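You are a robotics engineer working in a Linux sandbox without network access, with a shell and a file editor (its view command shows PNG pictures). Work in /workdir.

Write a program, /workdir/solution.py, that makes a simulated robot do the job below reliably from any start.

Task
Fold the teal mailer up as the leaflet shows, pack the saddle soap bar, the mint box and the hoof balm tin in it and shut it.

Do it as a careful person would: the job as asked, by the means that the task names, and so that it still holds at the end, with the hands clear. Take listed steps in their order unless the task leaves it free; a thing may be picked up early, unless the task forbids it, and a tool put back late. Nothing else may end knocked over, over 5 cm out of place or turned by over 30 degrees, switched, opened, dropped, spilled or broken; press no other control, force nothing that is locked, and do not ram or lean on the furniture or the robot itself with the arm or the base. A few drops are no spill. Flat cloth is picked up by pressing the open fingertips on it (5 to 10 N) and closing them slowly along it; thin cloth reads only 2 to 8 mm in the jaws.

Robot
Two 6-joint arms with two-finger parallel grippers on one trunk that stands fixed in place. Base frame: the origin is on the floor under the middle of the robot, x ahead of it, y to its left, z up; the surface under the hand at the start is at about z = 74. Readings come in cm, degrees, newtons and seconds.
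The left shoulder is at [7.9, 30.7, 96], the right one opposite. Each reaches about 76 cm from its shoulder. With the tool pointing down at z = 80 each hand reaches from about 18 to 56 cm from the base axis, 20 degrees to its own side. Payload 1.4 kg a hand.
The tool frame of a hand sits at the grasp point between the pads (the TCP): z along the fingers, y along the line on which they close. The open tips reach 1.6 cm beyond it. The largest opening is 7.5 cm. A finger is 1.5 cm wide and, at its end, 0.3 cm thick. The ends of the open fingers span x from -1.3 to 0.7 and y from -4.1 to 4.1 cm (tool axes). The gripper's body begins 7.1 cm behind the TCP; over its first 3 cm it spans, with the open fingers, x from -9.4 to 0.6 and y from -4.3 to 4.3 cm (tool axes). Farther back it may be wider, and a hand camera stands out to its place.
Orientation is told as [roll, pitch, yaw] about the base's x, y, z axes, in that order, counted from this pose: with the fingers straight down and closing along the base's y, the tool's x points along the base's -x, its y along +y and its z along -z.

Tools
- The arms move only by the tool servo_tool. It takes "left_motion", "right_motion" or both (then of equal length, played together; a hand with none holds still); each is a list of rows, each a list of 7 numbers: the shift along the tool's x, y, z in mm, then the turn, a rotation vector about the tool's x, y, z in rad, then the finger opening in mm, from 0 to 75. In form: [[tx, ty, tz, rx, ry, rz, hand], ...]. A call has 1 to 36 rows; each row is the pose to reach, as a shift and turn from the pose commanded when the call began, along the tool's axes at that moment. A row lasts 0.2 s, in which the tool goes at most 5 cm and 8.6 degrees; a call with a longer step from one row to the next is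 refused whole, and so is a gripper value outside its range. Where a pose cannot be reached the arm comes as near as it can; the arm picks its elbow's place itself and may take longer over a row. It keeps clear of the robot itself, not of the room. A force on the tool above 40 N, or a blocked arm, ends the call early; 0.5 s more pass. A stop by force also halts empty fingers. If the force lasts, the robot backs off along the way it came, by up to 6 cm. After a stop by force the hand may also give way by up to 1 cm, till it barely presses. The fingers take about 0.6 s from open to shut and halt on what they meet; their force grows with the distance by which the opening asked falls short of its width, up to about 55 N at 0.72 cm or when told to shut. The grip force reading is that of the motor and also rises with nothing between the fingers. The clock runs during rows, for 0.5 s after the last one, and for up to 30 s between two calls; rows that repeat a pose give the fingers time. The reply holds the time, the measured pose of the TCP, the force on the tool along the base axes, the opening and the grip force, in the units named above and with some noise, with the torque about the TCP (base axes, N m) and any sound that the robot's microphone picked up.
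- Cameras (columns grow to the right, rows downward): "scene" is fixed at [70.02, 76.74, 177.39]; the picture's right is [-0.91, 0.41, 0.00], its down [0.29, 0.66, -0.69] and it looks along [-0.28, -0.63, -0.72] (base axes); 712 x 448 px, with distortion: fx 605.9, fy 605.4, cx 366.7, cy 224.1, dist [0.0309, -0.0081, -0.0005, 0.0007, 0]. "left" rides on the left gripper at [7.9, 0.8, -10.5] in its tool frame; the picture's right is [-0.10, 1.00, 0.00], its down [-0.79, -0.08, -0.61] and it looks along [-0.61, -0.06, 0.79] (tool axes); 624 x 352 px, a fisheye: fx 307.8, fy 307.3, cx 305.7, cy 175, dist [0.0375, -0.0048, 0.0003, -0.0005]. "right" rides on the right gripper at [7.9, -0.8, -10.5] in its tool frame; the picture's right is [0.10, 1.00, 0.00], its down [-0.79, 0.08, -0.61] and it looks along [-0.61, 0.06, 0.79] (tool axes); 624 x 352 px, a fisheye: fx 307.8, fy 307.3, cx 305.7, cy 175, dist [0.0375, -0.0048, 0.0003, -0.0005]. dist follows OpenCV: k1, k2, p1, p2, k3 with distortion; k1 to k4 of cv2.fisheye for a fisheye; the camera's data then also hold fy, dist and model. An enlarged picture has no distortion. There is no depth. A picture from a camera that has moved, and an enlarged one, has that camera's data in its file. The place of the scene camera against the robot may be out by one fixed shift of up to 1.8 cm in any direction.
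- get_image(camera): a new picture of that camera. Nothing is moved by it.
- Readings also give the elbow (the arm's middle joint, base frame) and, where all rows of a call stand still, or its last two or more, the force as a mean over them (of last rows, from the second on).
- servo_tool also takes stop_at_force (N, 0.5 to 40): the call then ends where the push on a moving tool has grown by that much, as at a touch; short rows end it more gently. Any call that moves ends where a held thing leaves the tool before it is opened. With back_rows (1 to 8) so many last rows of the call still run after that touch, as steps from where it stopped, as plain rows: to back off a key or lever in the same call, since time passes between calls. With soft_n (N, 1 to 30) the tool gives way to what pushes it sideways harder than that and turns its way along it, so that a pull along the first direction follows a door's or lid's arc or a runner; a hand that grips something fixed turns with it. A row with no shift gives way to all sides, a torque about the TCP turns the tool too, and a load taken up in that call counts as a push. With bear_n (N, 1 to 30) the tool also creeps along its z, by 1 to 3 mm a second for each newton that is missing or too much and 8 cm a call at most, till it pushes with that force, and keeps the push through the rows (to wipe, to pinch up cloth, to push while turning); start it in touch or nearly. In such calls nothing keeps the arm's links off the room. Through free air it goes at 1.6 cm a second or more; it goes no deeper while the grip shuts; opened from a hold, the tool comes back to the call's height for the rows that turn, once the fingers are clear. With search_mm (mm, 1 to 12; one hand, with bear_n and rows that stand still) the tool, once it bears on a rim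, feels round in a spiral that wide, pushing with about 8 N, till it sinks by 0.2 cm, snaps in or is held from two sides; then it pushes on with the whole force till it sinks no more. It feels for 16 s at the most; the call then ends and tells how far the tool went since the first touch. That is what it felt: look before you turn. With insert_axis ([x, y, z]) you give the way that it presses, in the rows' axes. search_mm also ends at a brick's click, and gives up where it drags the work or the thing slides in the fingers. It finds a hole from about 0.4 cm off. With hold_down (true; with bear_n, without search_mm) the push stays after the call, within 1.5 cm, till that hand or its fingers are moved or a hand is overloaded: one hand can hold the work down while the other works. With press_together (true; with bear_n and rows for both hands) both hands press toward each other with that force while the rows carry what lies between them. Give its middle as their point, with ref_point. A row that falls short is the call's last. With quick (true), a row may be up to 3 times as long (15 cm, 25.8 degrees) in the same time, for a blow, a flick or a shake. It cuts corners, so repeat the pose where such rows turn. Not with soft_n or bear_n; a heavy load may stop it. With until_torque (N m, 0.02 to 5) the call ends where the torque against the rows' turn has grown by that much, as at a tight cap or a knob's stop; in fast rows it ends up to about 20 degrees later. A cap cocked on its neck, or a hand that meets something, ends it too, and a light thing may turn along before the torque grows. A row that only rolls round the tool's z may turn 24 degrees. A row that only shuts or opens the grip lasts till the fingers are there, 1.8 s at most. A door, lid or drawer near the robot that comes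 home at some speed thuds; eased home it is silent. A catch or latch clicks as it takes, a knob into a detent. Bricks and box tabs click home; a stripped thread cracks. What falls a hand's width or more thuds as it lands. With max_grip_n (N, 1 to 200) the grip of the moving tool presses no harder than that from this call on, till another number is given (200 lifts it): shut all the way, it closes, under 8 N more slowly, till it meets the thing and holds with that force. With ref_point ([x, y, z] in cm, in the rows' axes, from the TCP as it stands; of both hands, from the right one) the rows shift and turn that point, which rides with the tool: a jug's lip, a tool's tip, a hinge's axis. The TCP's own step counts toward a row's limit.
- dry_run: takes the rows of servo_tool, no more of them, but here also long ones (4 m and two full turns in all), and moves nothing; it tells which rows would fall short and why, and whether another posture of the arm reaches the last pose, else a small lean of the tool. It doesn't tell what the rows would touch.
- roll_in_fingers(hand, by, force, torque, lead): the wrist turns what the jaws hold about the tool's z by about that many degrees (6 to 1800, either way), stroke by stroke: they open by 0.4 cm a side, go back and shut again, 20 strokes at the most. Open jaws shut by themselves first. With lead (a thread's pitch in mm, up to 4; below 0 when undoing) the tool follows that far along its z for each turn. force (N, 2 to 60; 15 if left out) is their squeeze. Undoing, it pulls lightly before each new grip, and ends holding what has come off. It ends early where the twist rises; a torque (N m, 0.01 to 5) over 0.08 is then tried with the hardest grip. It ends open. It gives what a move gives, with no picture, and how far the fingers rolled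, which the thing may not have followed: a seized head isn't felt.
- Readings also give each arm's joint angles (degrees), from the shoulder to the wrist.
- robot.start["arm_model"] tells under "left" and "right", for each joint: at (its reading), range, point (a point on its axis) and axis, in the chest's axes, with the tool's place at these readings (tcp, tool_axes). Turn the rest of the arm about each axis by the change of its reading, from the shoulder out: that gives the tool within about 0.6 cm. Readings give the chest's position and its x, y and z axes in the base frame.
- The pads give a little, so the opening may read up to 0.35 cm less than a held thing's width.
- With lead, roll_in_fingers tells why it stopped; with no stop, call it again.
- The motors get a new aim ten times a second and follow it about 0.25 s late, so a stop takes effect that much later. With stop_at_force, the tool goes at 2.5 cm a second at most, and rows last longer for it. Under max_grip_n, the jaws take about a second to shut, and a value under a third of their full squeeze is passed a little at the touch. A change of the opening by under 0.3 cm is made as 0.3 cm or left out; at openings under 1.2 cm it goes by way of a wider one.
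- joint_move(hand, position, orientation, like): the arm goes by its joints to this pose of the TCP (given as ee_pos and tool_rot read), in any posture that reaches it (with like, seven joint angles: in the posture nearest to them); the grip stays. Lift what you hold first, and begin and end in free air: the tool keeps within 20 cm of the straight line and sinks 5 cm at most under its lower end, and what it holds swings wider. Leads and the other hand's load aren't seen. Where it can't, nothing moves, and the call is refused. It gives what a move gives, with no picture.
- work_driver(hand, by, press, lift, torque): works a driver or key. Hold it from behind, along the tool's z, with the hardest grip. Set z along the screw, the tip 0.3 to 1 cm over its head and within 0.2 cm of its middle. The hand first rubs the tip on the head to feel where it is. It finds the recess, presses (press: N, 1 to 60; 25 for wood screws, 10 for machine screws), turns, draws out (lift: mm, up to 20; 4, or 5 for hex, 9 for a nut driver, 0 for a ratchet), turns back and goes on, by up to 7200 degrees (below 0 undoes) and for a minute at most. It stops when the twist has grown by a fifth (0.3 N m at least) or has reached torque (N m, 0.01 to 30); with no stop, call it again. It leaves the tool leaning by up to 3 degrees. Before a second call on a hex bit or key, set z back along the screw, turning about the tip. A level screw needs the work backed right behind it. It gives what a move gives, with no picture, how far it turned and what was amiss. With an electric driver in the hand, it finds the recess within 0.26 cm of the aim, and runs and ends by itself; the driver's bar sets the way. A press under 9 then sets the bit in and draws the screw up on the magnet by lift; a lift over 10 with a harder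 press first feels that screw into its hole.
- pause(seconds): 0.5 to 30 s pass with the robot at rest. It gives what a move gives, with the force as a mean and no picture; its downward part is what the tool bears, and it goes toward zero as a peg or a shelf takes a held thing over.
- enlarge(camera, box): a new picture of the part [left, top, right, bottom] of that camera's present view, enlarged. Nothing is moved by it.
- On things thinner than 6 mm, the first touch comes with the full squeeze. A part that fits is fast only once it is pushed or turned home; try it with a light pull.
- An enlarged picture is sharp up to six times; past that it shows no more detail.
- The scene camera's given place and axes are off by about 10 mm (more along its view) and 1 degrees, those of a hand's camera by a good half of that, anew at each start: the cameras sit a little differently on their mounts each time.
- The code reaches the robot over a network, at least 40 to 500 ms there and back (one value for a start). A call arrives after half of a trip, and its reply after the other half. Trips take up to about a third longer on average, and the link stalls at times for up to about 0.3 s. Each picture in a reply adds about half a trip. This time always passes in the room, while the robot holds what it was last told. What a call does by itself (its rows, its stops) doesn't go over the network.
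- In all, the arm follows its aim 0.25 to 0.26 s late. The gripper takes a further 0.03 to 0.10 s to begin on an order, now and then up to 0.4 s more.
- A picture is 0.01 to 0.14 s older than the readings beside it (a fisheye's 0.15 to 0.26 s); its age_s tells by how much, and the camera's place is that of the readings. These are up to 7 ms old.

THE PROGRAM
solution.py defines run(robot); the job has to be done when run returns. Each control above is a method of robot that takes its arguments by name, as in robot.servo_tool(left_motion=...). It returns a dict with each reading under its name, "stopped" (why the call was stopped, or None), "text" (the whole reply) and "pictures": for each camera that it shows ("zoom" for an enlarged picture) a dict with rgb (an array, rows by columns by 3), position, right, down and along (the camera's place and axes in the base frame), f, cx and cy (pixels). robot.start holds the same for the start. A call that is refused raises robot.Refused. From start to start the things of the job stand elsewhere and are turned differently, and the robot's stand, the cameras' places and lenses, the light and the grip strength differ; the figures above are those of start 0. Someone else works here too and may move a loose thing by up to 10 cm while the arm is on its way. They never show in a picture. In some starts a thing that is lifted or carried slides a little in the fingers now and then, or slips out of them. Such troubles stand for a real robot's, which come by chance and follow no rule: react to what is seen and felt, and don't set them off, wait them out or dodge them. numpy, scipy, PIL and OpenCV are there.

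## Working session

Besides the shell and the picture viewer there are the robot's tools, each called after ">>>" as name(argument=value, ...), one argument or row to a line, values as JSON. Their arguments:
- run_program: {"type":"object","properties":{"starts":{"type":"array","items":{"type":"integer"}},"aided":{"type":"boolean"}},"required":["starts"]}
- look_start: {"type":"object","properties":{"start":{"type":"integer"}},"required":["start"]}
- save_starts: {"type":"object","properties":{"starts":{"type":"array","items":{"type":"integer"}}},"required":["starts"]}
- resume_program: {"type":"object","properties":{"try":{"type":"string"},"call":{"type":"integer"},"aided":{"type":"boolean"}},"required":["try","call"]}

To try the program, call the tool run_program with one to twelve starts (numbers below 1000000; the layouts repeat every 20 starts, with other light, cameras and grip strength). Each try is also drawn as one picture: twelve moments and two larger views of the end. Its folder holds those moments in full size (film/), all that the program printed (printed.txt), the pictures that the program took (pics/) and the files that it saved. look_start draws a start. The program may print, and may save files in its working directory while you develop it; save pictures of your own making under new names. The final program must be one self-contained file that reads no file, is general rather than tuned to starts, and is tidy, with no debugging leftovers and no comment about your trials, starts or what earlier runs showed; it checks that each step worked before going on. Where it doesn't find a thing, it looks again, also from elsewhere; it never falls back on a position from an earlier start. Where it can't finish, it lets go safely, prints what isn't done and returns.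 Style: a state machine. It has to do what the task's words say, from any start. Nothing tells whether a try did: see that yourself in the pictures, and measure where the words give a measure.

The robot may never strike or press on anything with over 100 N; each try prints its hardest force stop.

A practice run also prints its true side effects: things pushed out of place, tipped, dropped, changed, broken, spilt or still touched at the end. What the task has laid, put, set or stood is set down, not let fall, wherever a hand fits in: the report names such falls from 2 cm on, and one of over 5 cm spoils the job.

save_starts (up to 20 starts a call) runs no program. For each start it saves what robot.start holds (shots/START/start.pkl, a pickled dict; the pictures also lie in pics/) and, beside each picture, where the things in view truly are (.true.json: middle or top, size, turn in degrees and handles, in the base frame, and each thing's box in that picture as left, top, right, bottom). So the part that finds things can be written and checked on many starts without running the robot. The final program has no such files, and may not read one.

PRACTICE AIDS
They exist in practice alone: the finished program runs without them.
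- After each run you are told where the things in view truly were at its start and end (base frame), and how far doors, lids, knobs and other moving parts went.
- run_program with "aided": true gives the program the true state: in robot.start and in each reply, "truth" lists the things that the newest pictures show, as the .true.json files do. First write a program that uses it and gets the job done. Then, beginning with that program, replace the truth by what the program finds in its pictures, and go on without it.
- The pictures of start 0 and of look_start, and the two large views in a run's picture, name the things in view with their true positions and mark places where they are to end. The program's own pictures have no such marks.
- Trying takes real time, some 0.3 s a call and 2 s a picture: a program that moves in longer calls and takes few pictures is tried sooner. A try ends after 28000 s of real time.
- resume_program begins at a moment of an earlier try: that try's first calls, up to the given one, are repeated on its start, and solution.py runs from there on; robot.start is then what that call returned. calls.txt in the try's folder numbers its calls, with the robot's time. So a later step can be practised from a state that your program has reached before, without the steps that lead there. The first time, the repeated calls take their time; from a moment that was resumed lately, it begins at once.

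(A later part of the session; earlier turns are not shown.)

```bash
cd /workdir; diff -r src_137 src; cat src/d_moves.py
```

```text
diff -r src_137/d_moves.py src/d_moves.py
74a75,87
>     def clasp_ear(self, hand):
>         """Pinches the back ear, turns the back wall upright by it and presses the mailer down."""
>         def pose(wall, gap, away=0.0, press=0.0):
>             turn = rot(EX, wall - 90)
>             R = turn @ tool(0, (0, 27))
>             return Pose(vec(EAR_HINGE, HALF_DEPTH, 0) + turn @ vec(0, -2.6, 2.6) - away * R[:, 2], R, gap, -press * EZ)
> 
>         wall = self.mailer['back']
>         self.go(hand, pose(wall, 4, 9))
>         self.go(hand, pose(wall, 4), pose(wall, 2), speed=1.2)
>         self.pinch(hand, 'back ear')
>         self.go(hand, pose(wall, 0, press=4), pose(92, 0, press=12), turn=3, rest=2)
> 
diff -r src_137/f_job.py src/f_job.py
374a375
>         """Till one side is locked, the back wall has to be held: if it leans out, its ear stands in the side wall's way."""
377c378,381
<         self.clasp(other)
---
>         if self.open_side(other):
>             self.clasp_ear(other)
>         else:
>             self.clasp(other)


# ---------------------------------------------------------------- strokes

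NO_PUSH = np.zeros(3)
OUTER_PAD = vec(0, -3.75, 1.6)
CORNER = vec(0.7, 0, 1.6)
SQUARE = Mailer({'x': 38.5, 'y': 0, 'yaw': -90})
STRADDLE = tool(90, (-30, 0))
HELD_SLOPE = 80     # of the lid while a hand holds it
HALF_ROLLED = 55    # degrees of curl in a side wall
SET_TIME = 7        # s for which a crease is held bent, so that it springs back less


def swing(out, up, angle):
    """A flap's direction and its normal, once it is turned by angle from out toward up."""
    return cosd(angle) * out + sind(angle) * up, cosd(angle) * up - sind(angle) * out


def steps(first, last, step):
    return np.linspace(first, last, 1 + int(np.ceil(abs(last - first) / step)))


class Moves:
    """The strokes that fold the card. Their poses are told in the mailer's frame as for the right hand,
    by the place of the tool's point that does the work, and are mirrored for the left hand."""

    def __init__(self, rig, mailer):
        self.rig, self.mailer = rig, mailer

    def placed(self, hand, pose, mailer=None):
        mailer, side = mailer or self.mailer, SIDE[hand]
        mirror, at = vec(side, 1, 1), pose.at * vec(1, side, 1)
        R = mailer.R @ (mirror[:, None] * pose.R * vec(1, side, 1))
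        return Pose(mailer.world(mirror * pose.tip) - R @ (at - TIP), R, pose.gap, mailer.R @ (mirror * pose.push), at)

    def go(self, hand, *poses, **options):
        self.rig.move({hand: [self.placed(hand, pose) for pose in poses]}, **options)

    def where(self, hand):
        pose = self.rig.at(hand)
        return self.mailer.local(pose.tip + pose.R @ (self.rig.hands[hand].pose.at - TIP)) * vec(SIDE[hand], 1, 1)

    def shut(self, hand, force=200):
        """Shuts the jaws where they are and gives the width that they hold."""
        self.rig.move({hand: [self.rig.hands[hand].pose._replace(gap=0)]}, speed=4, rest=3, max_grip_n=force)
        return self.rig.at(hand).gap

    def pinch(self, hand, what):
        """Shuts the jaws on one layer of card, once the hand has got to where it was sent."""
        if np.linalg.norm(self.rig.at(hand).tip - self.rig.hands[hand].pose.tip) > 1.8 or not 0.05 < self.shut(hand) < 0.7:
            raise Setback(f'the {what} is not in the fingers')

    def hold(self, hand, x, y, force=22, above=5, lean=(-38, 0), brace=0.0):
        """Presses the fingertips on card that lies flat; brace is the share that pushes toward the other hand."""
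        def pose(z, push=0):
            return Pose(vec(x, y, z), tool(90, lean), 0, -push * vec(brace, 0, 1))

        self.go(hand, pose(above), pose(2))
        self.go(hand, pose(0.5), pose(0.5), pose(0.4, force), speed=0.5, rest=1)

    @staticmethod
    def astride_front(gap, away=0.0, height=3.0, push=0.0):
        return Pose(vec(4, -HALF_DEPTH - CARD, height) - away * STRADDLE[:, 2], STRADDLE, gap, -push * EZ)

    def clasp(self, hand, force=18, height=1.8, opening=5.5):
        """Pinches the front wall, which holds it upright and draws the mailer to the jaws' middle, and presses it down."""
        self.go(hand, self.astride_front(opening, 9, height))
        self.go(hand, self.astride_front(opening, 0, height), self.astride_front(2, 0, height), speed=1.2)
        self.pinch(hand, 'front wall')
        x, y, _ = self.mailer.world((self.where(hand) - self.astride_front(0).tip) * EY)
        self.mailer = self.mailer.but({'x': x, 'y': y})
        self.go(hand, self.astride_front(0, 0, height, force), rest=1)

    def clasp_ear(self, hand):
        """Pinches the back ear, turns the back wall upright by it and presses the mailer down."""
        def pose(wall, gap, away=0.0, press=0.0):
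            turn = rot(EX, wall - 90)
            R = turn @ tool(0, (0, 27))
            return Pose(vec(EAR_HINGE, HALF_DEPTH, 0) + turn @ vec(0, -2.6, 2.6) - away * R[:, 2], R, gap, -press * EZ)

        wall = self.mailer['back']
        self.go(hand, pose(wall, 4, 9))
        self.go(hand, pose(wall, 4), pose(wall, 2), speed=1.2)
        self.pinch(hand, 'back ear')
        self.go(hand, pose(wall, 0, press=4), pose(92, 0, press=12), turn=3, rest=2)

    def tilt(self, hand, angle=5):
        """Rolls the clasped mailer toward this hand, so that its far side flap lifts; gives the pose before."""
        before, turn = self.rig.hands[hand].pose, rot(self.mailer.R[:, 1], SIDE[hand] * angle)
        pivot = self.mailer.world(SIDE[hand] * HALF_WIDTH * EX)
        self.rig.move({hand: [before._replace(push=NO_PUSH), Pose(pivot + turn @ (before.tip - pivot), turn @ before.R)]},
                      turn=2, rest=1)
        return before

    def unclasp(self, hand, opening=5):
        pose = self.rig.hands[hand].pose._replace(push=NO_PUSH)
        free = pose._replace(gap=opening)
        self.rig.move({hand: [pose, free, free, free._replace(tip=free.tip - 9 * free.R[:, 2])]}, speed=1.5)

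    def let_go(self, hand, rise=5):
        pose = self.rig.hands[hand].pose._replace(push=NO_PUSH)
        self.rig.move({hand: [pose, pose._replace(tip=pose.tip + rise * EZ)]})

    def drag(self, goal, spots):
        """Slides the mailer to goal under both hands' fingertips, each on the handiest of the spots on its side."""
        way = [self.mailer.toward(goal, part) for part in np.linspace(0, 1, 5)]

        def press(hand, spot, mailer, z=CARD, force=0, pull=NO_PUSH):
            R = self.placed(hand, Pose(EX, tool(80, (-24, 4))), SQUARE).R
            return Pose(mailer.world(vec(SIDE[hand] * spot[0], spot[1], z)), R, 0, pull - force * EZ)

        def handiness(hand, spot):
            poses = [press(hand, spot, mailer) for mailer in way]
            return min(self.rig.hands[hand].ease(*poses), 25, *(2 * (-SIDE[hand] * pose.tip[1]) + 10 for pose in poses))

        chosen = {hand: max(spots, key=lambda spot: handiness(hand, spot)) for hand in HANDS}

        def run(*stages, **options):
            self.rig.move({hand: [press(hand, spot, *stage) for stage in stages] for hand, spot in chosen.items()},
                          **options)

        def pulled(hand, spot):
            pull = 3 * unit(press(hand, spot, way[-1]).tip - press(hand, spot, way[0]).tip)
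            return [press(hand, spot, mailer, CARD, 5, pull) for mailer in way]

        def lags(mailer):
            return np.array([press(hand, spot, mailer).tip - self.rig.at(hand).tip for hand, spot in chosen.items()]) * vec(1, 1, 0)

        run((way[0], 14), (way[0], 5), (way[0], 2.5), speed=3)
        run((way[0], CARD), (way[0], CARD, 5), speed=0.6, rest=1)
        landing = lags(way[0])
        self.rig.move({hand: pulled(hand, spot) for hand, spot in chosen.items()}, speed=0.7, turn=2, rest=2)
        for _ in range(3):
            left = np.clip(lags(way[-1]) - landing, -1.2, 1.2)
            if np.abs(left).max() > 0.35:
                self.rig.move({hand: [arm.pose._replace(tip=arm.pose.tip + lag)]
                               for (hand, arm), lag in zip(self.rig.hands.items(), left)}, speed=0.4, rest=2)
        self.mailer = way[-1]
        run((way[-1], CARD), (way[-1], 12), speed=2)

    def drag_by_wall(self, hand, goal):
        """Slides the mailer to goal by its front wall."""
        self.clasp(hand, force=2, height=3, opening=4)
        held = self.rig.hands[hand].pose
        tip, R = self.mailer.local(held.tip), self.mailer.R.T @ held.R
        way = [self.mailer.toward(goal, part) for part in np.linspace(0, 1, 5)]
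        self.rig.move({hand: [held._replace(tip=mailer.world(tip), R=mailer.R @ R) for mailer in way]},
                      speed=0.7, turn=2, rest=2)
        self.mailer = way[-1]
        self.unclasp(hand)

    def scoop(self, hand, hinge, length, lean, peak, press=7):
        """Presses a pad against a flat flap's cut edge and carries that edge up along its arc."""
        def pose(place, push=NO_PUSH):
            return Pose(place, tool(0, lean), 3.5, push, TIP - 1.75 * EY)

        def arc(angle):
            push = -press * swing(EX, EZ, angle / 2)[0] + min(angle / 6, 1.5) * EZ
            return pose(hinge + length * swing(EX, EZ, angle)[0], push)

        landing = hinge + (length + 0.7) * EX
        self.go(hand, pose(landing + 3 * EZ))
        self.go(hand, pose(landing + EZ), pose(landing + 0.2 * EZ), pose(landing + 0.2 * EZ, -3 * EZ),
                speed=0.6, rest=2)
        hinge = hinge + self.where(hand)[2] * EZ
        self.go(hand, pose(arc(0).tip, -2 * EX - 3 * EZ), pose(arc(0).tip, -press * EX - 3 * EZ), arc(0), speed=0.3)
        for angle in steps(16, peak + 26, 5):
            self.go(hand, arc(angle), speed=0.3, rest=1)
            out, _, up = self.where(hand) - hinge
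            if up > length * sind(peak) or np.hypot(out, up) < length - 2:
                break
        self.go(hand, pose(arc(peak).tip), pose(landing + 0.7 * EX + up * EZ), speed=1)
        return np.hypot(out, up) > length - 2

    def scoop_wing(self, hand):
        return self.scoop(hand, vec(WING_HINGE, 17.2, 0), WING_END - WING_HINGE, (-10, 15), 24)

    @staticmethod
    def shovel(hinge, angle, push=0.0, x=6.8):
        """The lower pad under the lid, which is raised by angle about the crease at Y = hinge."""
        along, normal = swing(EY, EZ, angle)
        R = rot(EX, angle / 3) @ rot(EZ, -12) @ tool(0, (-70 - min(angle / 6, 5), 0))
        return Pose(vec(x, hinge, 0.3) + (13.3 - hinge) * along, R, 7.5, push * normal, OUTER_PAD)

    def slide_under_lid(self, hand):
        start, end = self.shovel(0, 0, x=14.5), self.shovel(0, 0, x=6.5)
        self.go(hand, Pose(vec(18, 13, 6), tool(0, (-35, 15)), 7.5), start._replace(tip=start.tip + vec(1, 0, 4)))
        self.go(hand, start, start._replace(push=-EZ), speed=1, rest=1)
        self.go(hand, end._replace(push=-EZ - 2 * EX), speed=0.7, rest=1)

    def tip_base(self, hand):
        """With the front wall held down, raises all the rest and so breaks the front crease."""
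        self.go(hand, *(self.shovel(-HALF_DEPTH, angle, min(angle / 4, 2)) for angle in steps(0, 56, 4)),
                speed=1.4, rest=2)
        self.go(hand, *(self.shovel(-HALF_DEPTH, angle) for angle in steps(56, 0, 7)), speed=2.4)

    def raise_back_wall(self, hand):
        self.go(hand, *(self.shovel(HALF_DEPTH, angle, min(angle / 2, 3.5)) for angle in steps(0, 74, 5)),
                speed=0.8, rest=2)
        self.go(hand, *(self.shovel(HALF_DEPTH, angle) for angle in steps(70, 25, 15)),
                self.shovel(HALF_DEPTH, 25, x=17), speed=1.8)

    def bend_back_wall(self, hand, press=15):
        """Takes the raised lid in the jaws and carries it forward and down, upright as it is. That sets the
        back wall upright and leaves the lid leaning back, out of the way."""
        def pose(wall, lid, gap, push=NO_PUSH, away=0.0):
            R = rot(EX, max(lid, 70) - 90) @ tool(90, (-64, 0))
            foot, up = vec(6.8, HALF_DEPTH, CARD / 2), swing(EY, EZ, wall)[0]
            tip = foot + HEIGHT * up + 3.7 * swing(EY, EZ, lid)[0] + max(gap - CARD, 0) / 2 * R[:, 1] - away * R[:, 2]
            return Pose(foot + 4 * up, R, gap, push, TIP + R.T @ (foot + 4 * up - tip))

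        def carry(wall, force):
            return pose(wall, 75, 0, force * swing(EY, EZ, wall + 15)[1])

        start = min(self.mailer['back'] + self.mailer['lid'] / 4, 76) - 16
        self.go(hand, self.shovel(HALF_DEPTH, start, x=17))
        self.go(hand, self.shovel(HALF_DEPTH, start), speed=1.5)
        self.go(hand, *(self.shovel(HALF_DEPTH, angle, 2.5) for angle in steps(start + 6, 76, 6)), speed=1, rest=1)
        self.go(hand, pose(82, 82, 7.5, -EY), pose(82, 82, 2, -EY), speed=1.2, rest=1)
        self.pinch(hand, 'lid')
        self.go(hand, *(carry(wall, 7) for wall in steps(95, 140, 7)), carry(148, press), speed=0.5, rest=1)
        self.rig.wait(SET_TIME)
        self.go(hand, *(carry(wall, 0) for wall in steps(145, 100, 15)), speed=1)
        self.go(hand, pose(100, 75, 1)._replace(gap=7.5), rest=1)
        self.go(hand, pose(100, 82, 1, away=9)._replace(gap=7.5), speed=2)

    def right_back_wall(self, hand):
        """Pushes the back wall upright again after the ears have tipped it out."""
        def pose(angle, push=0.0, behind=0.0, away=0.0):
            along, normal = swing(EY, EZ, angle)
            place = vec(7.2 + away, HALF_DEPTH + behind, CARD / 2) + 4 * along - 0.8 * normal
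            return Pose(place, rot(EZ, -8) @ tool(0, (-70, 0)), 0, push * normal)

        start = self.mailer['back'] - 15
        self.go(hand, pose(start, 0, 0.7, 6.8), rest=2)
        self.go(hand, pose(start, 0, 0.7), speed=1.2, rest=1)
        self.go(hand, pose(85, 1), pose(99, 2), speed=0.8, rest=8)
        self.go(hand, pose(70), pose(70, 0, 0, 8.3), speed=1.5)

    def bend_front_wall(self, hand, press=12):
        """Takes the raised edge on the finger's side, then bends the wall over with the tip till it has set."""
        hinge, rest = vec(3, -HALF_DEPTH, CARD / 2), min(self.mailer['front'], 70)

        def pose(angle, push=5.2):
            along, normal = swing(-EY, EZ, angle)
            if angle < 80:
                place, push = hinge + (FRONT_END - HALF_DEPTH) * along - vec(0, 0.65, 2), 0.6 * push * EY
            else:
                place = hinge + 4.6 * along - np.interp(angle, (100, 150), (0.5, 0.25)) * normal
                push = push * swing(-EY, EZ, angle - 10)[1]
            return Pose(np.maximum(place, vec(-99, -99, 0.7)), tool(90, (-38, 8)), 0, push)

        first, last = pose(rest, 0), pose(72, 0)
        self.go(hand, first._replace(tip=first.tip + vec(0, -1.2, 2.5)), speed=1.5)
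        self.go(hand, first._replace(tip=first.tip - 1.2 * EY), speed=0.5, rest=1)
        self.go(hand, first, *map(pose, steps(rest, 140, 6)), speed=0.7, rest=2)
        self.go(hand, pose(149, press), speed=0.7)
        self.rig.wait(SET_TIME)
        self.go(hand, *(pose(angle, 0) for angle in steps(146, 72, 12)), last._replace(tip=last.tip + 6 * EZ),
< truncated lines 286-320 >
...ides the lower finger under the side flap while the other hand tilts the mailer, and stands it up."""
        def pose(outer, inner, push=0.0, away=0.0):
            place, normal = self.side_wall(outer, inner, 2.5)
            R = rot(EY, 68) @ tool(0, (0, 20))
            return Pose(np.maximum(place + vec(away, 0, 0), vec(-99, -99, 0.5)), R, 7.5, push * normal, OUTER_PAD)

        start = pose(0, 0, away=5)
        self.go(hand, start._replace(tip=start.tip + 4 * EZ))
        self.go(hand, start, speed=1.2)
        level = self.tilt(OTHER[hand])
        self.go(hand, pose(0, 0), speed=1, rest=1)
        self.rig.move({OTHER[hand]: [level._replace(push=NO_PUSH), level]})
        self.go(hand, *(pose(angle, 1.1 * angle, min(angle / 10, 1.2)) for angle in steps(5, 90, 8)), speed=1.1, rest=2)
        self.go(hand, pose(90, 120, 1.5), speed=1.1, rest=2)
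        self.go(hand, pose(90, 100), pose(70, 80), pose(45, 55), pose(45, 55, away=7.5), speed=2)

    def lift_side(self, hand):
        """Sets a side wall that is already half rolled upright, with the outer fingertip."""
        def pose(outer, push=0.0, away=0.0):
            along, normal = swing(EX, EZ, outer)
            R = rot(EY, np.interp(outer, (30, 90), (66, 45))) @ tool(0, (0, 20))
            return Pose(HALF_WIDTH * EX + 4.5 * along - CARD / 2 * normal - away * R[:, 2], R, 6, push * normal, TIP - 3 * EY)

        start = np.clip(self.mailer[f'{hand} outer'] - 20, 12, 65)
        self.go(hand, pose(start, 0, 6))
        self.go(hand, pose(start), speed=1.2, rest=1)
        self.go(hand, *(pose(outer, 1.2) for outer in steps(start + 8, 90, 8)), speed=0.8, rest=2)

    def roll_side(self, hand):
        """One fingertip leads the inner wall over and down while the other holds the outer wall up."""
        def pose(outer, inner, load=1.0, away=0.0):
            place = self.side_wall(outer, inner, np.interp(inner, (130, 170, 215, 240), (2.2, 1.5, 1.5, 2.3)))[0]
            lean = min((270 - inner) / 2, 60)
            gap = (HALF_WIDTH + CARD / 2 - place[0]) / cosd(lean) if inner >= 150 else 3.4
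            push = vec(np.interp(inner, (85, 115, 150, 180), (-1.3, -3.3, -1.8, 0.7)), 0,
                       np.interp(inner, (100, 120, 155, 225, 245), (0, -1.7, -5.5, -6, 0)))
            return Pose(place + away * EX, rot(EY, lean) @ tool(0, (0, 20)), gap, load * push, TIP + gap / 2 * EY)

        if self.curl(hand) > HALF_ROLLED:
            self.lift_side(hand)
            start = min(90 + self.curl(hand), 215)
            self.go(hand, pose(90, start, 0), speed=0.5, turn=4)
        else:
            self.raise_side(hand)
            start = 118
            self.go(hand, pose(48, 60, 0, 6), rest=1)
            self.go(hand, pose(48, 60, 0), pose(70, 85), pose(89, 110), speed=1.2, rest=2)
        self.go(hand, *(pose(90, inner) for inner in steps(start, 235, 8)), speed=0.6, turn=4, rest=1)
        if self.where(hand)[0] > EAR_HINGE - 0.6:
            raise Setback('the inner wall did not roll over')

    def curl(self, hand):
        """The angle by which a side's inner wall is turned against its outer wall."""
        return self.mailer[f'{hand} top'] + self.mailer[f'{hand} inner']

    def pinch_side(self, inner, lean, reach=4.6, squeeze=0.0, press=0.0):
        """The side wall between the fingers, with the inner fingertip low and the outer finger on its ridge."""
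        place, across = self.side_wall(90, inner, reach)[0], swing(EX, EZ, lean)[0]
        ridge = vec(HALF_WIDTH + CARD / 2, 0, HEIGHT + CARD / 2)
        gap = max((ridge - place) @ across, (ridge - place)[0] / cosd(lean))
        return Pose(place + gap / 2 * across, rot(EY, -lean) @ tool(0, (0, 20)), gap - squeeze, -press * EZ)

    def lock_side(self, hand, press=11, lean=16):
        """Lifts the inner wall's tab along the floor as the jaws close, then draws it down into its slot."""
        self.go(hand, self.pinch_side(238, -8, 3), self.pinch_side(240, 5, 4), self.pinch_side(243, lean),
                speed=0.6, turn=4, rest=1)
        self.go(hand, self.pinch_side(250, lean), *(self.pinch_side(inner, lean, squeeze=0.2, press=3) for inner in (258, 270)),
                speed=0.4, rest=2)
        self.go(hand, self.pinch_side(270, 0, squeeze=press / 55, press=press), turn=3, rest=4)

    def palm_side(self, hand):
        """With the side wall still between the fingers, leans the hand over and presses its palm on the ridge."""
        def pose(z, gap, push=0.0):
            return Pose(vec(EAR_HINGE, -3.8, HEIGHT + z), tool(0, (0, 45)), gap, -push * EZ, vec(0.6, 0, -7.1))

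        self.go(hand, self.pinch_side(250, -3, 3.5), pose(1.9, 1.7), speed=0.5, turn=4, rest=2)
        self.go(hand, pose(0.5, 1.5), pose(0.5, 1.5, 10), speed=0.5, rest=2)
        for push in (10, 17, 23):
            self.go(hand, pose(0.5, 0.8, push), speed=0.5, rest=5)
            if self.rig.clicked:
                break

    def seat_tab(self, hand):
        """Comes astride a rolled side wall anew and draws its tab along the floor till it is over the slot."""
        wide = self.pinch_side(270, 10, squeeze=-2.5)
        self.go(hand, wide._replace(tip=wide.tip - 9 * wide.R[:, 2]))
        self.go(hand, wide, speed=1.2, rest=1)
        self.go(hand, self.pinch_side(270, 10, squeeze=0.3), speed=0.4, rest=4)
        self.go(hand, self.pinch_side(270, 6, squeeze=0.3, press=11), turn=3, rest=4)
        self.unclasp(hand, 7.5)

    def press_ridge(self, hand):
        """Presses on a rolled side wall, harder step by step, till its tab clicks home."""
        def pose(z, push=0):
            return Pose(vec(8.6, 0, HEIGHT + z), tool(90, (4, 10)), 0, -push * EZ)

        self.go(hand, pose(5), rest=1)
        self.go(hand, pose(1), pose(0.3), speed=0.8)
        for push in (6, 12, 17, 22):
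            self.go(hand, pose(0.3, push), speed=0.8, rest=3)
            if self.rig.clicked or self.where(hand)[2] < HEIGHT - 1.2:
                break
        self.let_go(hand)

    def on_lid(self, x, reach, ahead=0.0):
        """The point at reach from the lid's hinge and so far ahead of its inner face."""
        up, inward = swing(EY, EZ, self.mailer['back'] + self.mailer['lid'])
        hinge = vec(x, HALF_DEPTH, CARD / 2) + HEIGHT * swing(EY, EZ, self.mailer['back'])[0]
        return hinge + reach * up + ahead * inward

    def lid_turn(self, more=0.0):
        """The turn from an upright lid to the lid as it leans."""
        return rot(EX, self.mailer['back'] + self.mailer['lid'] - 90 + more)

    def holding_lid(self, slope, gap=0.0, ahead=0.0, push=0.0, press=0.0, away=0.0):
        """The fingers astride the open lid's side, with the lid at that slope."""
        R = rot(EX, max(slope, HELD_SLOPE) - 90) @ tool(90, (-66, 0))
        along, normal = swing(EY, EZ, slope)
        return Pose(self.on_lid(6.6, 0) + 5.2 * along + ahead * normal - away * R[:, 2], R, gap, push * normal - press * along)

    def clasp_lid(self, hand):
        """Takes the open lid between the fingers from the side and holds it nearly upright."""
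        start = min(self.mailer['back'] + self.mailer['lid'], HELD_SLOPE)
        self.go(hand, self.holding_lid(start, 7.5, away=10))
        self.go(hand, self.holding_lid(start, 7.5), speed=1.5)
        self.go(hand, *(self.holding_lid(slope, 4, 1.8, 2.5) for slope in steps(start, HELD_SLOPE + 8, 8)),
                self.holding_lid(HELD_SLOPE, 2), speed=1)
        self.pinch(hand, 'lid')
        self.mailer = self.mailer.but({'lid': HELD_SLOPE - self.mailer['back']})

    def stand_lid(self, hand):
        """Presses the mailer down by the clasped lid and bends that past the upright, so that it stays standing."""
        self.go(hand, self.holding_lid(HELD_SLOPE, press=6), self.holding_lid(103, push=1, press=6), speed=0.6, turn=4, rest=8)
        self.go(hand, self.holding_lid(88, press=3), self.holding_lid(88), speed=0.8, turn=4)

    def circle(self, hand, pose, hinge, axis, angle, peak, force, most_steps=12):
        """Leads a flap round its hinge along pose(angle, push). Each step starts from where the flap is felt
        to be, and the push grows where it lags."""
        for _ in range(most_steps):
            goal = min(angle + 30, peak + 4)
            self.go(hand, pose((angle + goal) / 2, force), pose(goal, force), speed=1.2, turn=6, rest=1)
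            wanted, found = (np.cross(axis, place - hinge) for place in (pose(goal, force).tip, self.where(hand)))
            lag = np.degrees(np.arctan2(np.cross(found, wanted) @ axis, found @ wanted))
            angle, force = goal - lag, np.clip(force + 0.13 * lag, 1, 13)
            if angle > peak - 5:
                break

    def at_tuck(self, angle, push=0.0, off=0.0, away=0.0, way=1):
        """The jaws astride the tuck flap, with the rear finger on it (way 1) or the front finger under it (way -1).
        The other hand holds the lid, which still gives a little."""
        slope = self.mailer['back'] + self.mailer['lid'] + angle
        along, normal = swing(EY, EZ, slope)
        R, inward = rot(EX, np.clip(slope, 85, 158) - 90) @ tool(90, (-45, 0)), way * normal
        place = self.on_lid(0.5, LID_LENGTH) + 3.5 * along - (off + CARD / 2) * inward + 0.16 * push * inward[1] * EY
        return Pose(place - away * R[:, 2], R, 4.5, push * inward, CORNER - 2.25 * way * EY)

    def fold_tuck(self, hand, peak):
        """The rear finger's pad leads the tuck flap over, then its tip bends it on and down."""
        pose, rest = self.at_tuck, min(self.mailer['tuck'], 70)
        self.go(hand, pose(rest, 0, 2.1, 7))
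        self.go(hand, pose(rest, 0, 2.1), speed=1.5, rest=1)
        self.go(hand, pose(rest), *(pose(angle, 5) for angle in steps(rest + 12, 85, 10)), speed=0.5, turn=4)
        self.circle(hand, pose, self.on_lid(0.5, LID_LENGTH), EX, 85, peak, 5, most_steps=2)
        self.rig.wait(SET_TIME)
        self.go(hand, *map(pose, steps(peak - 10, 82, 15)), pose(82, 0, 1.5), pose(82, 0, 1.5, 7), speed=1.5)

    def unbend_tuck(self, hand):
        """Lifts a tuck flap that is bent too far: it has to bear on the front wall to keep the lid shut."""
        pose, rest = partial(self.at_tuck, way=-1), self.mailer['tuck']
        self.go(hand, pose(rest, 0, 2.1, 7))
        self.go(hand, pose(rest, 0, 2.1), speed=1.5, rest=1)
        self.go(hand, pose(rest), *(pose(angle, 0.5) for angle in steps(rest - 12, 40, 10)), speed=0.5, turn=4, rest=2)
        self.rig.wait(SET_TIME / 2)
        self.go(hand, *map(pose, steps(50, 78, 15)), pose(78, 0, 2.1), pose(78, 0, 2.1, 7), speed=1.5)

    def fold_wing(self, hand, peak, give, follow=0.0):
        """Circles the wing's hinge with the fingertip. The lid follows forward by so much at first,
        and gives way backward at the end."""
        turn, rest = self.lid_turn(), min(self.mailer[f'{hand} wing'], 50)

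        def pose(angle, push=0.0, away=0.0):
            along, normal = swing(EX, -turn[:, 1], angle)
            R = rot(turn[:, 2], -np.interp(angle, (40, 130), (8, 42))) @ tool(0, (-72, 0))
            hinge = self.on_lid(WING_HINGE, 5.2, np.interp(angle, (rest - 10, rest + 15, 110, 160), (0, follow, follow, -give)))
            place = hinge + np.interp(angle, (45, 80, 105, 135), (4, 3.4, 3.4, 4)) * along - 0.15 * normal
            return Pose(place - away * R[:, 2], R, 0, push * normal, CORNER)

        self.go(hand, pose(rest - 30, away=7))
        self.go(hand, pose(rest - 30), speed=1.5, rest=1)
        self.circle(hand, pose, self.on_lid(WING_HINGE, 5.2, follow), -turn[:, 2], rest - 5, peak, 2.2)
        self.rig.wait(SET_TIME / 2)
        self.go(hand, *map(pose, steps(peak - 10, 65, 20)), pose(65, 0, 8), speed=1.5)

    def ease_wing(self, hand):
        """Closes the jaws loosely round a wing that leans in, and so sets it square: else it would land on the goods."""
        def pose(x, gap, away=0.0):
            R = tool(0, (0, 66))
            return Pose(self.on_lid(x, 5, 3.8) - away * R[:, 2], R, gap)

        self.go(hand, Pose(vec(14, -6, 16), tool(20, (-10, 45)), 4.5), pose(7.5, 4.5, 5))
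        self.go(hand, pose(7.5, 4.5), speed=1.2, rest=1)
        self.go(hand, pose(WING_HINGE + 0.3, 0.9), speed=0.3, rest=3)
        self.go(hand, pose(WING_HINGE + 0.1, 3.5), speed=0.6, rest=1)
        self.go(hand, pose(WING_HINGE + 0.1, 3.5, 5), Pose(vec(14, -6, 16), tool(20, (-10, 45)), 4.5), speed=2)

    @staticmethod
    def on_closing_lid(opening, back_from_edge=0.0):
        """A point on the lid's middle line, with the lid at that angle above the rim."""
        return vec(0.5, HALF_DEPTH, HEIGHT + CARD / 2) + (LID_LENGTH - back_from_edge) * swing(-EY, EZ, opening)[0]

    def opening(self):
        """The lid's angle above the rim."""
        return 180 - self.mailer['back'] - self.mailer['lid']

    def take_lid(self, hand):
        """One fingertip levels the tuck flap, bends it well in with a push toward the lid's hinge,
        and draws the lid over; then the jaws pinch the two."""
        def pose(opening, tuck, gap, push=NO_PUSH, off=0.0):
            opening = min(opening, self.opening())
            along, normal = swing(EY, EZ, 180 - opening + tuck)
            place = self.on_closing_lid(opening) + 3.4 * along - (0.15 + off) * normal
            R = rot(EX, np.interp(opening, (35, 60, 70, 100), (25, 0, 0, 8))) @ tool(90, (-35, 0))
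            return Pose(place, R, gap, push, CORNER + gap / 2 * EY)

        rest, push = self.mailer['tuck'], vec(0, 1, -4.2)
        self.go(hand, pose(180, rest, 6, off=3))
        self.go(hand, pose(180, rest, 6, off=0.8), speed=0.8, rest=1)
        self.go(hand, pose(rest + 18, rest + 12, 6, 0.3 * push), pose(96, 110, 5.5, push), speed=0.4, rest=1)
        self.go(hand, pose(80, 120, 4.8, push), pose(70, 124, 3.7, push), speed=0.4, rest=1)
        self.go(hand, pose(63, 134, 2.8, -4.5 * EZ), speed=0.3, rest=2)

    def pressing_lid(self, opening, force, lean=-8, gap=5):
        """The rear finger on the lid."""
        place = self.on_closing_lid(opening, 3.3) + 0.15 * EZ
        return Pose(place, rot(EX, lean) @ tool(90, (-35, 0)), gap, -force * EZ, CORNER - gap / 2 * EY)

    def lower_lid(self, hand):
        """Carries the pinched tuck flap in behind the front wall, and leaves the lid under the rear finger."""
        def pinch(opening):
            R = rot(EX, 65 - opening) @ tool(90, (-35, 0))
            place = self.on_closing_lid(opening) + 3.15 * swing(EY, EZ, -opening - 23)[0]
            return Pose(place, R, 2.8, -4.5 * EZ, CORNER)

        self.go(hand, *map(pinch, steps(min(self.opening(), 60), 24, 6)), speed=0.4, turn=2.5, rest=1)
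        self.go(hand, self.pressing_lid(23, 4, 36, 3.4), self.pressing_lid(21, 4, 15, 4.5), self.pressing_lid(17, 4),
                speed=0.5, turn=4)

    def press_lid(self, hand, force):
        self.go(hand, self.pressing_lid(8, 5), self.pressing_lid(0, 8), self.pressing_lid(0, force), speed=0.4)
        self.rig.wait(SET_TIME)
        self.let_go(hand)
```

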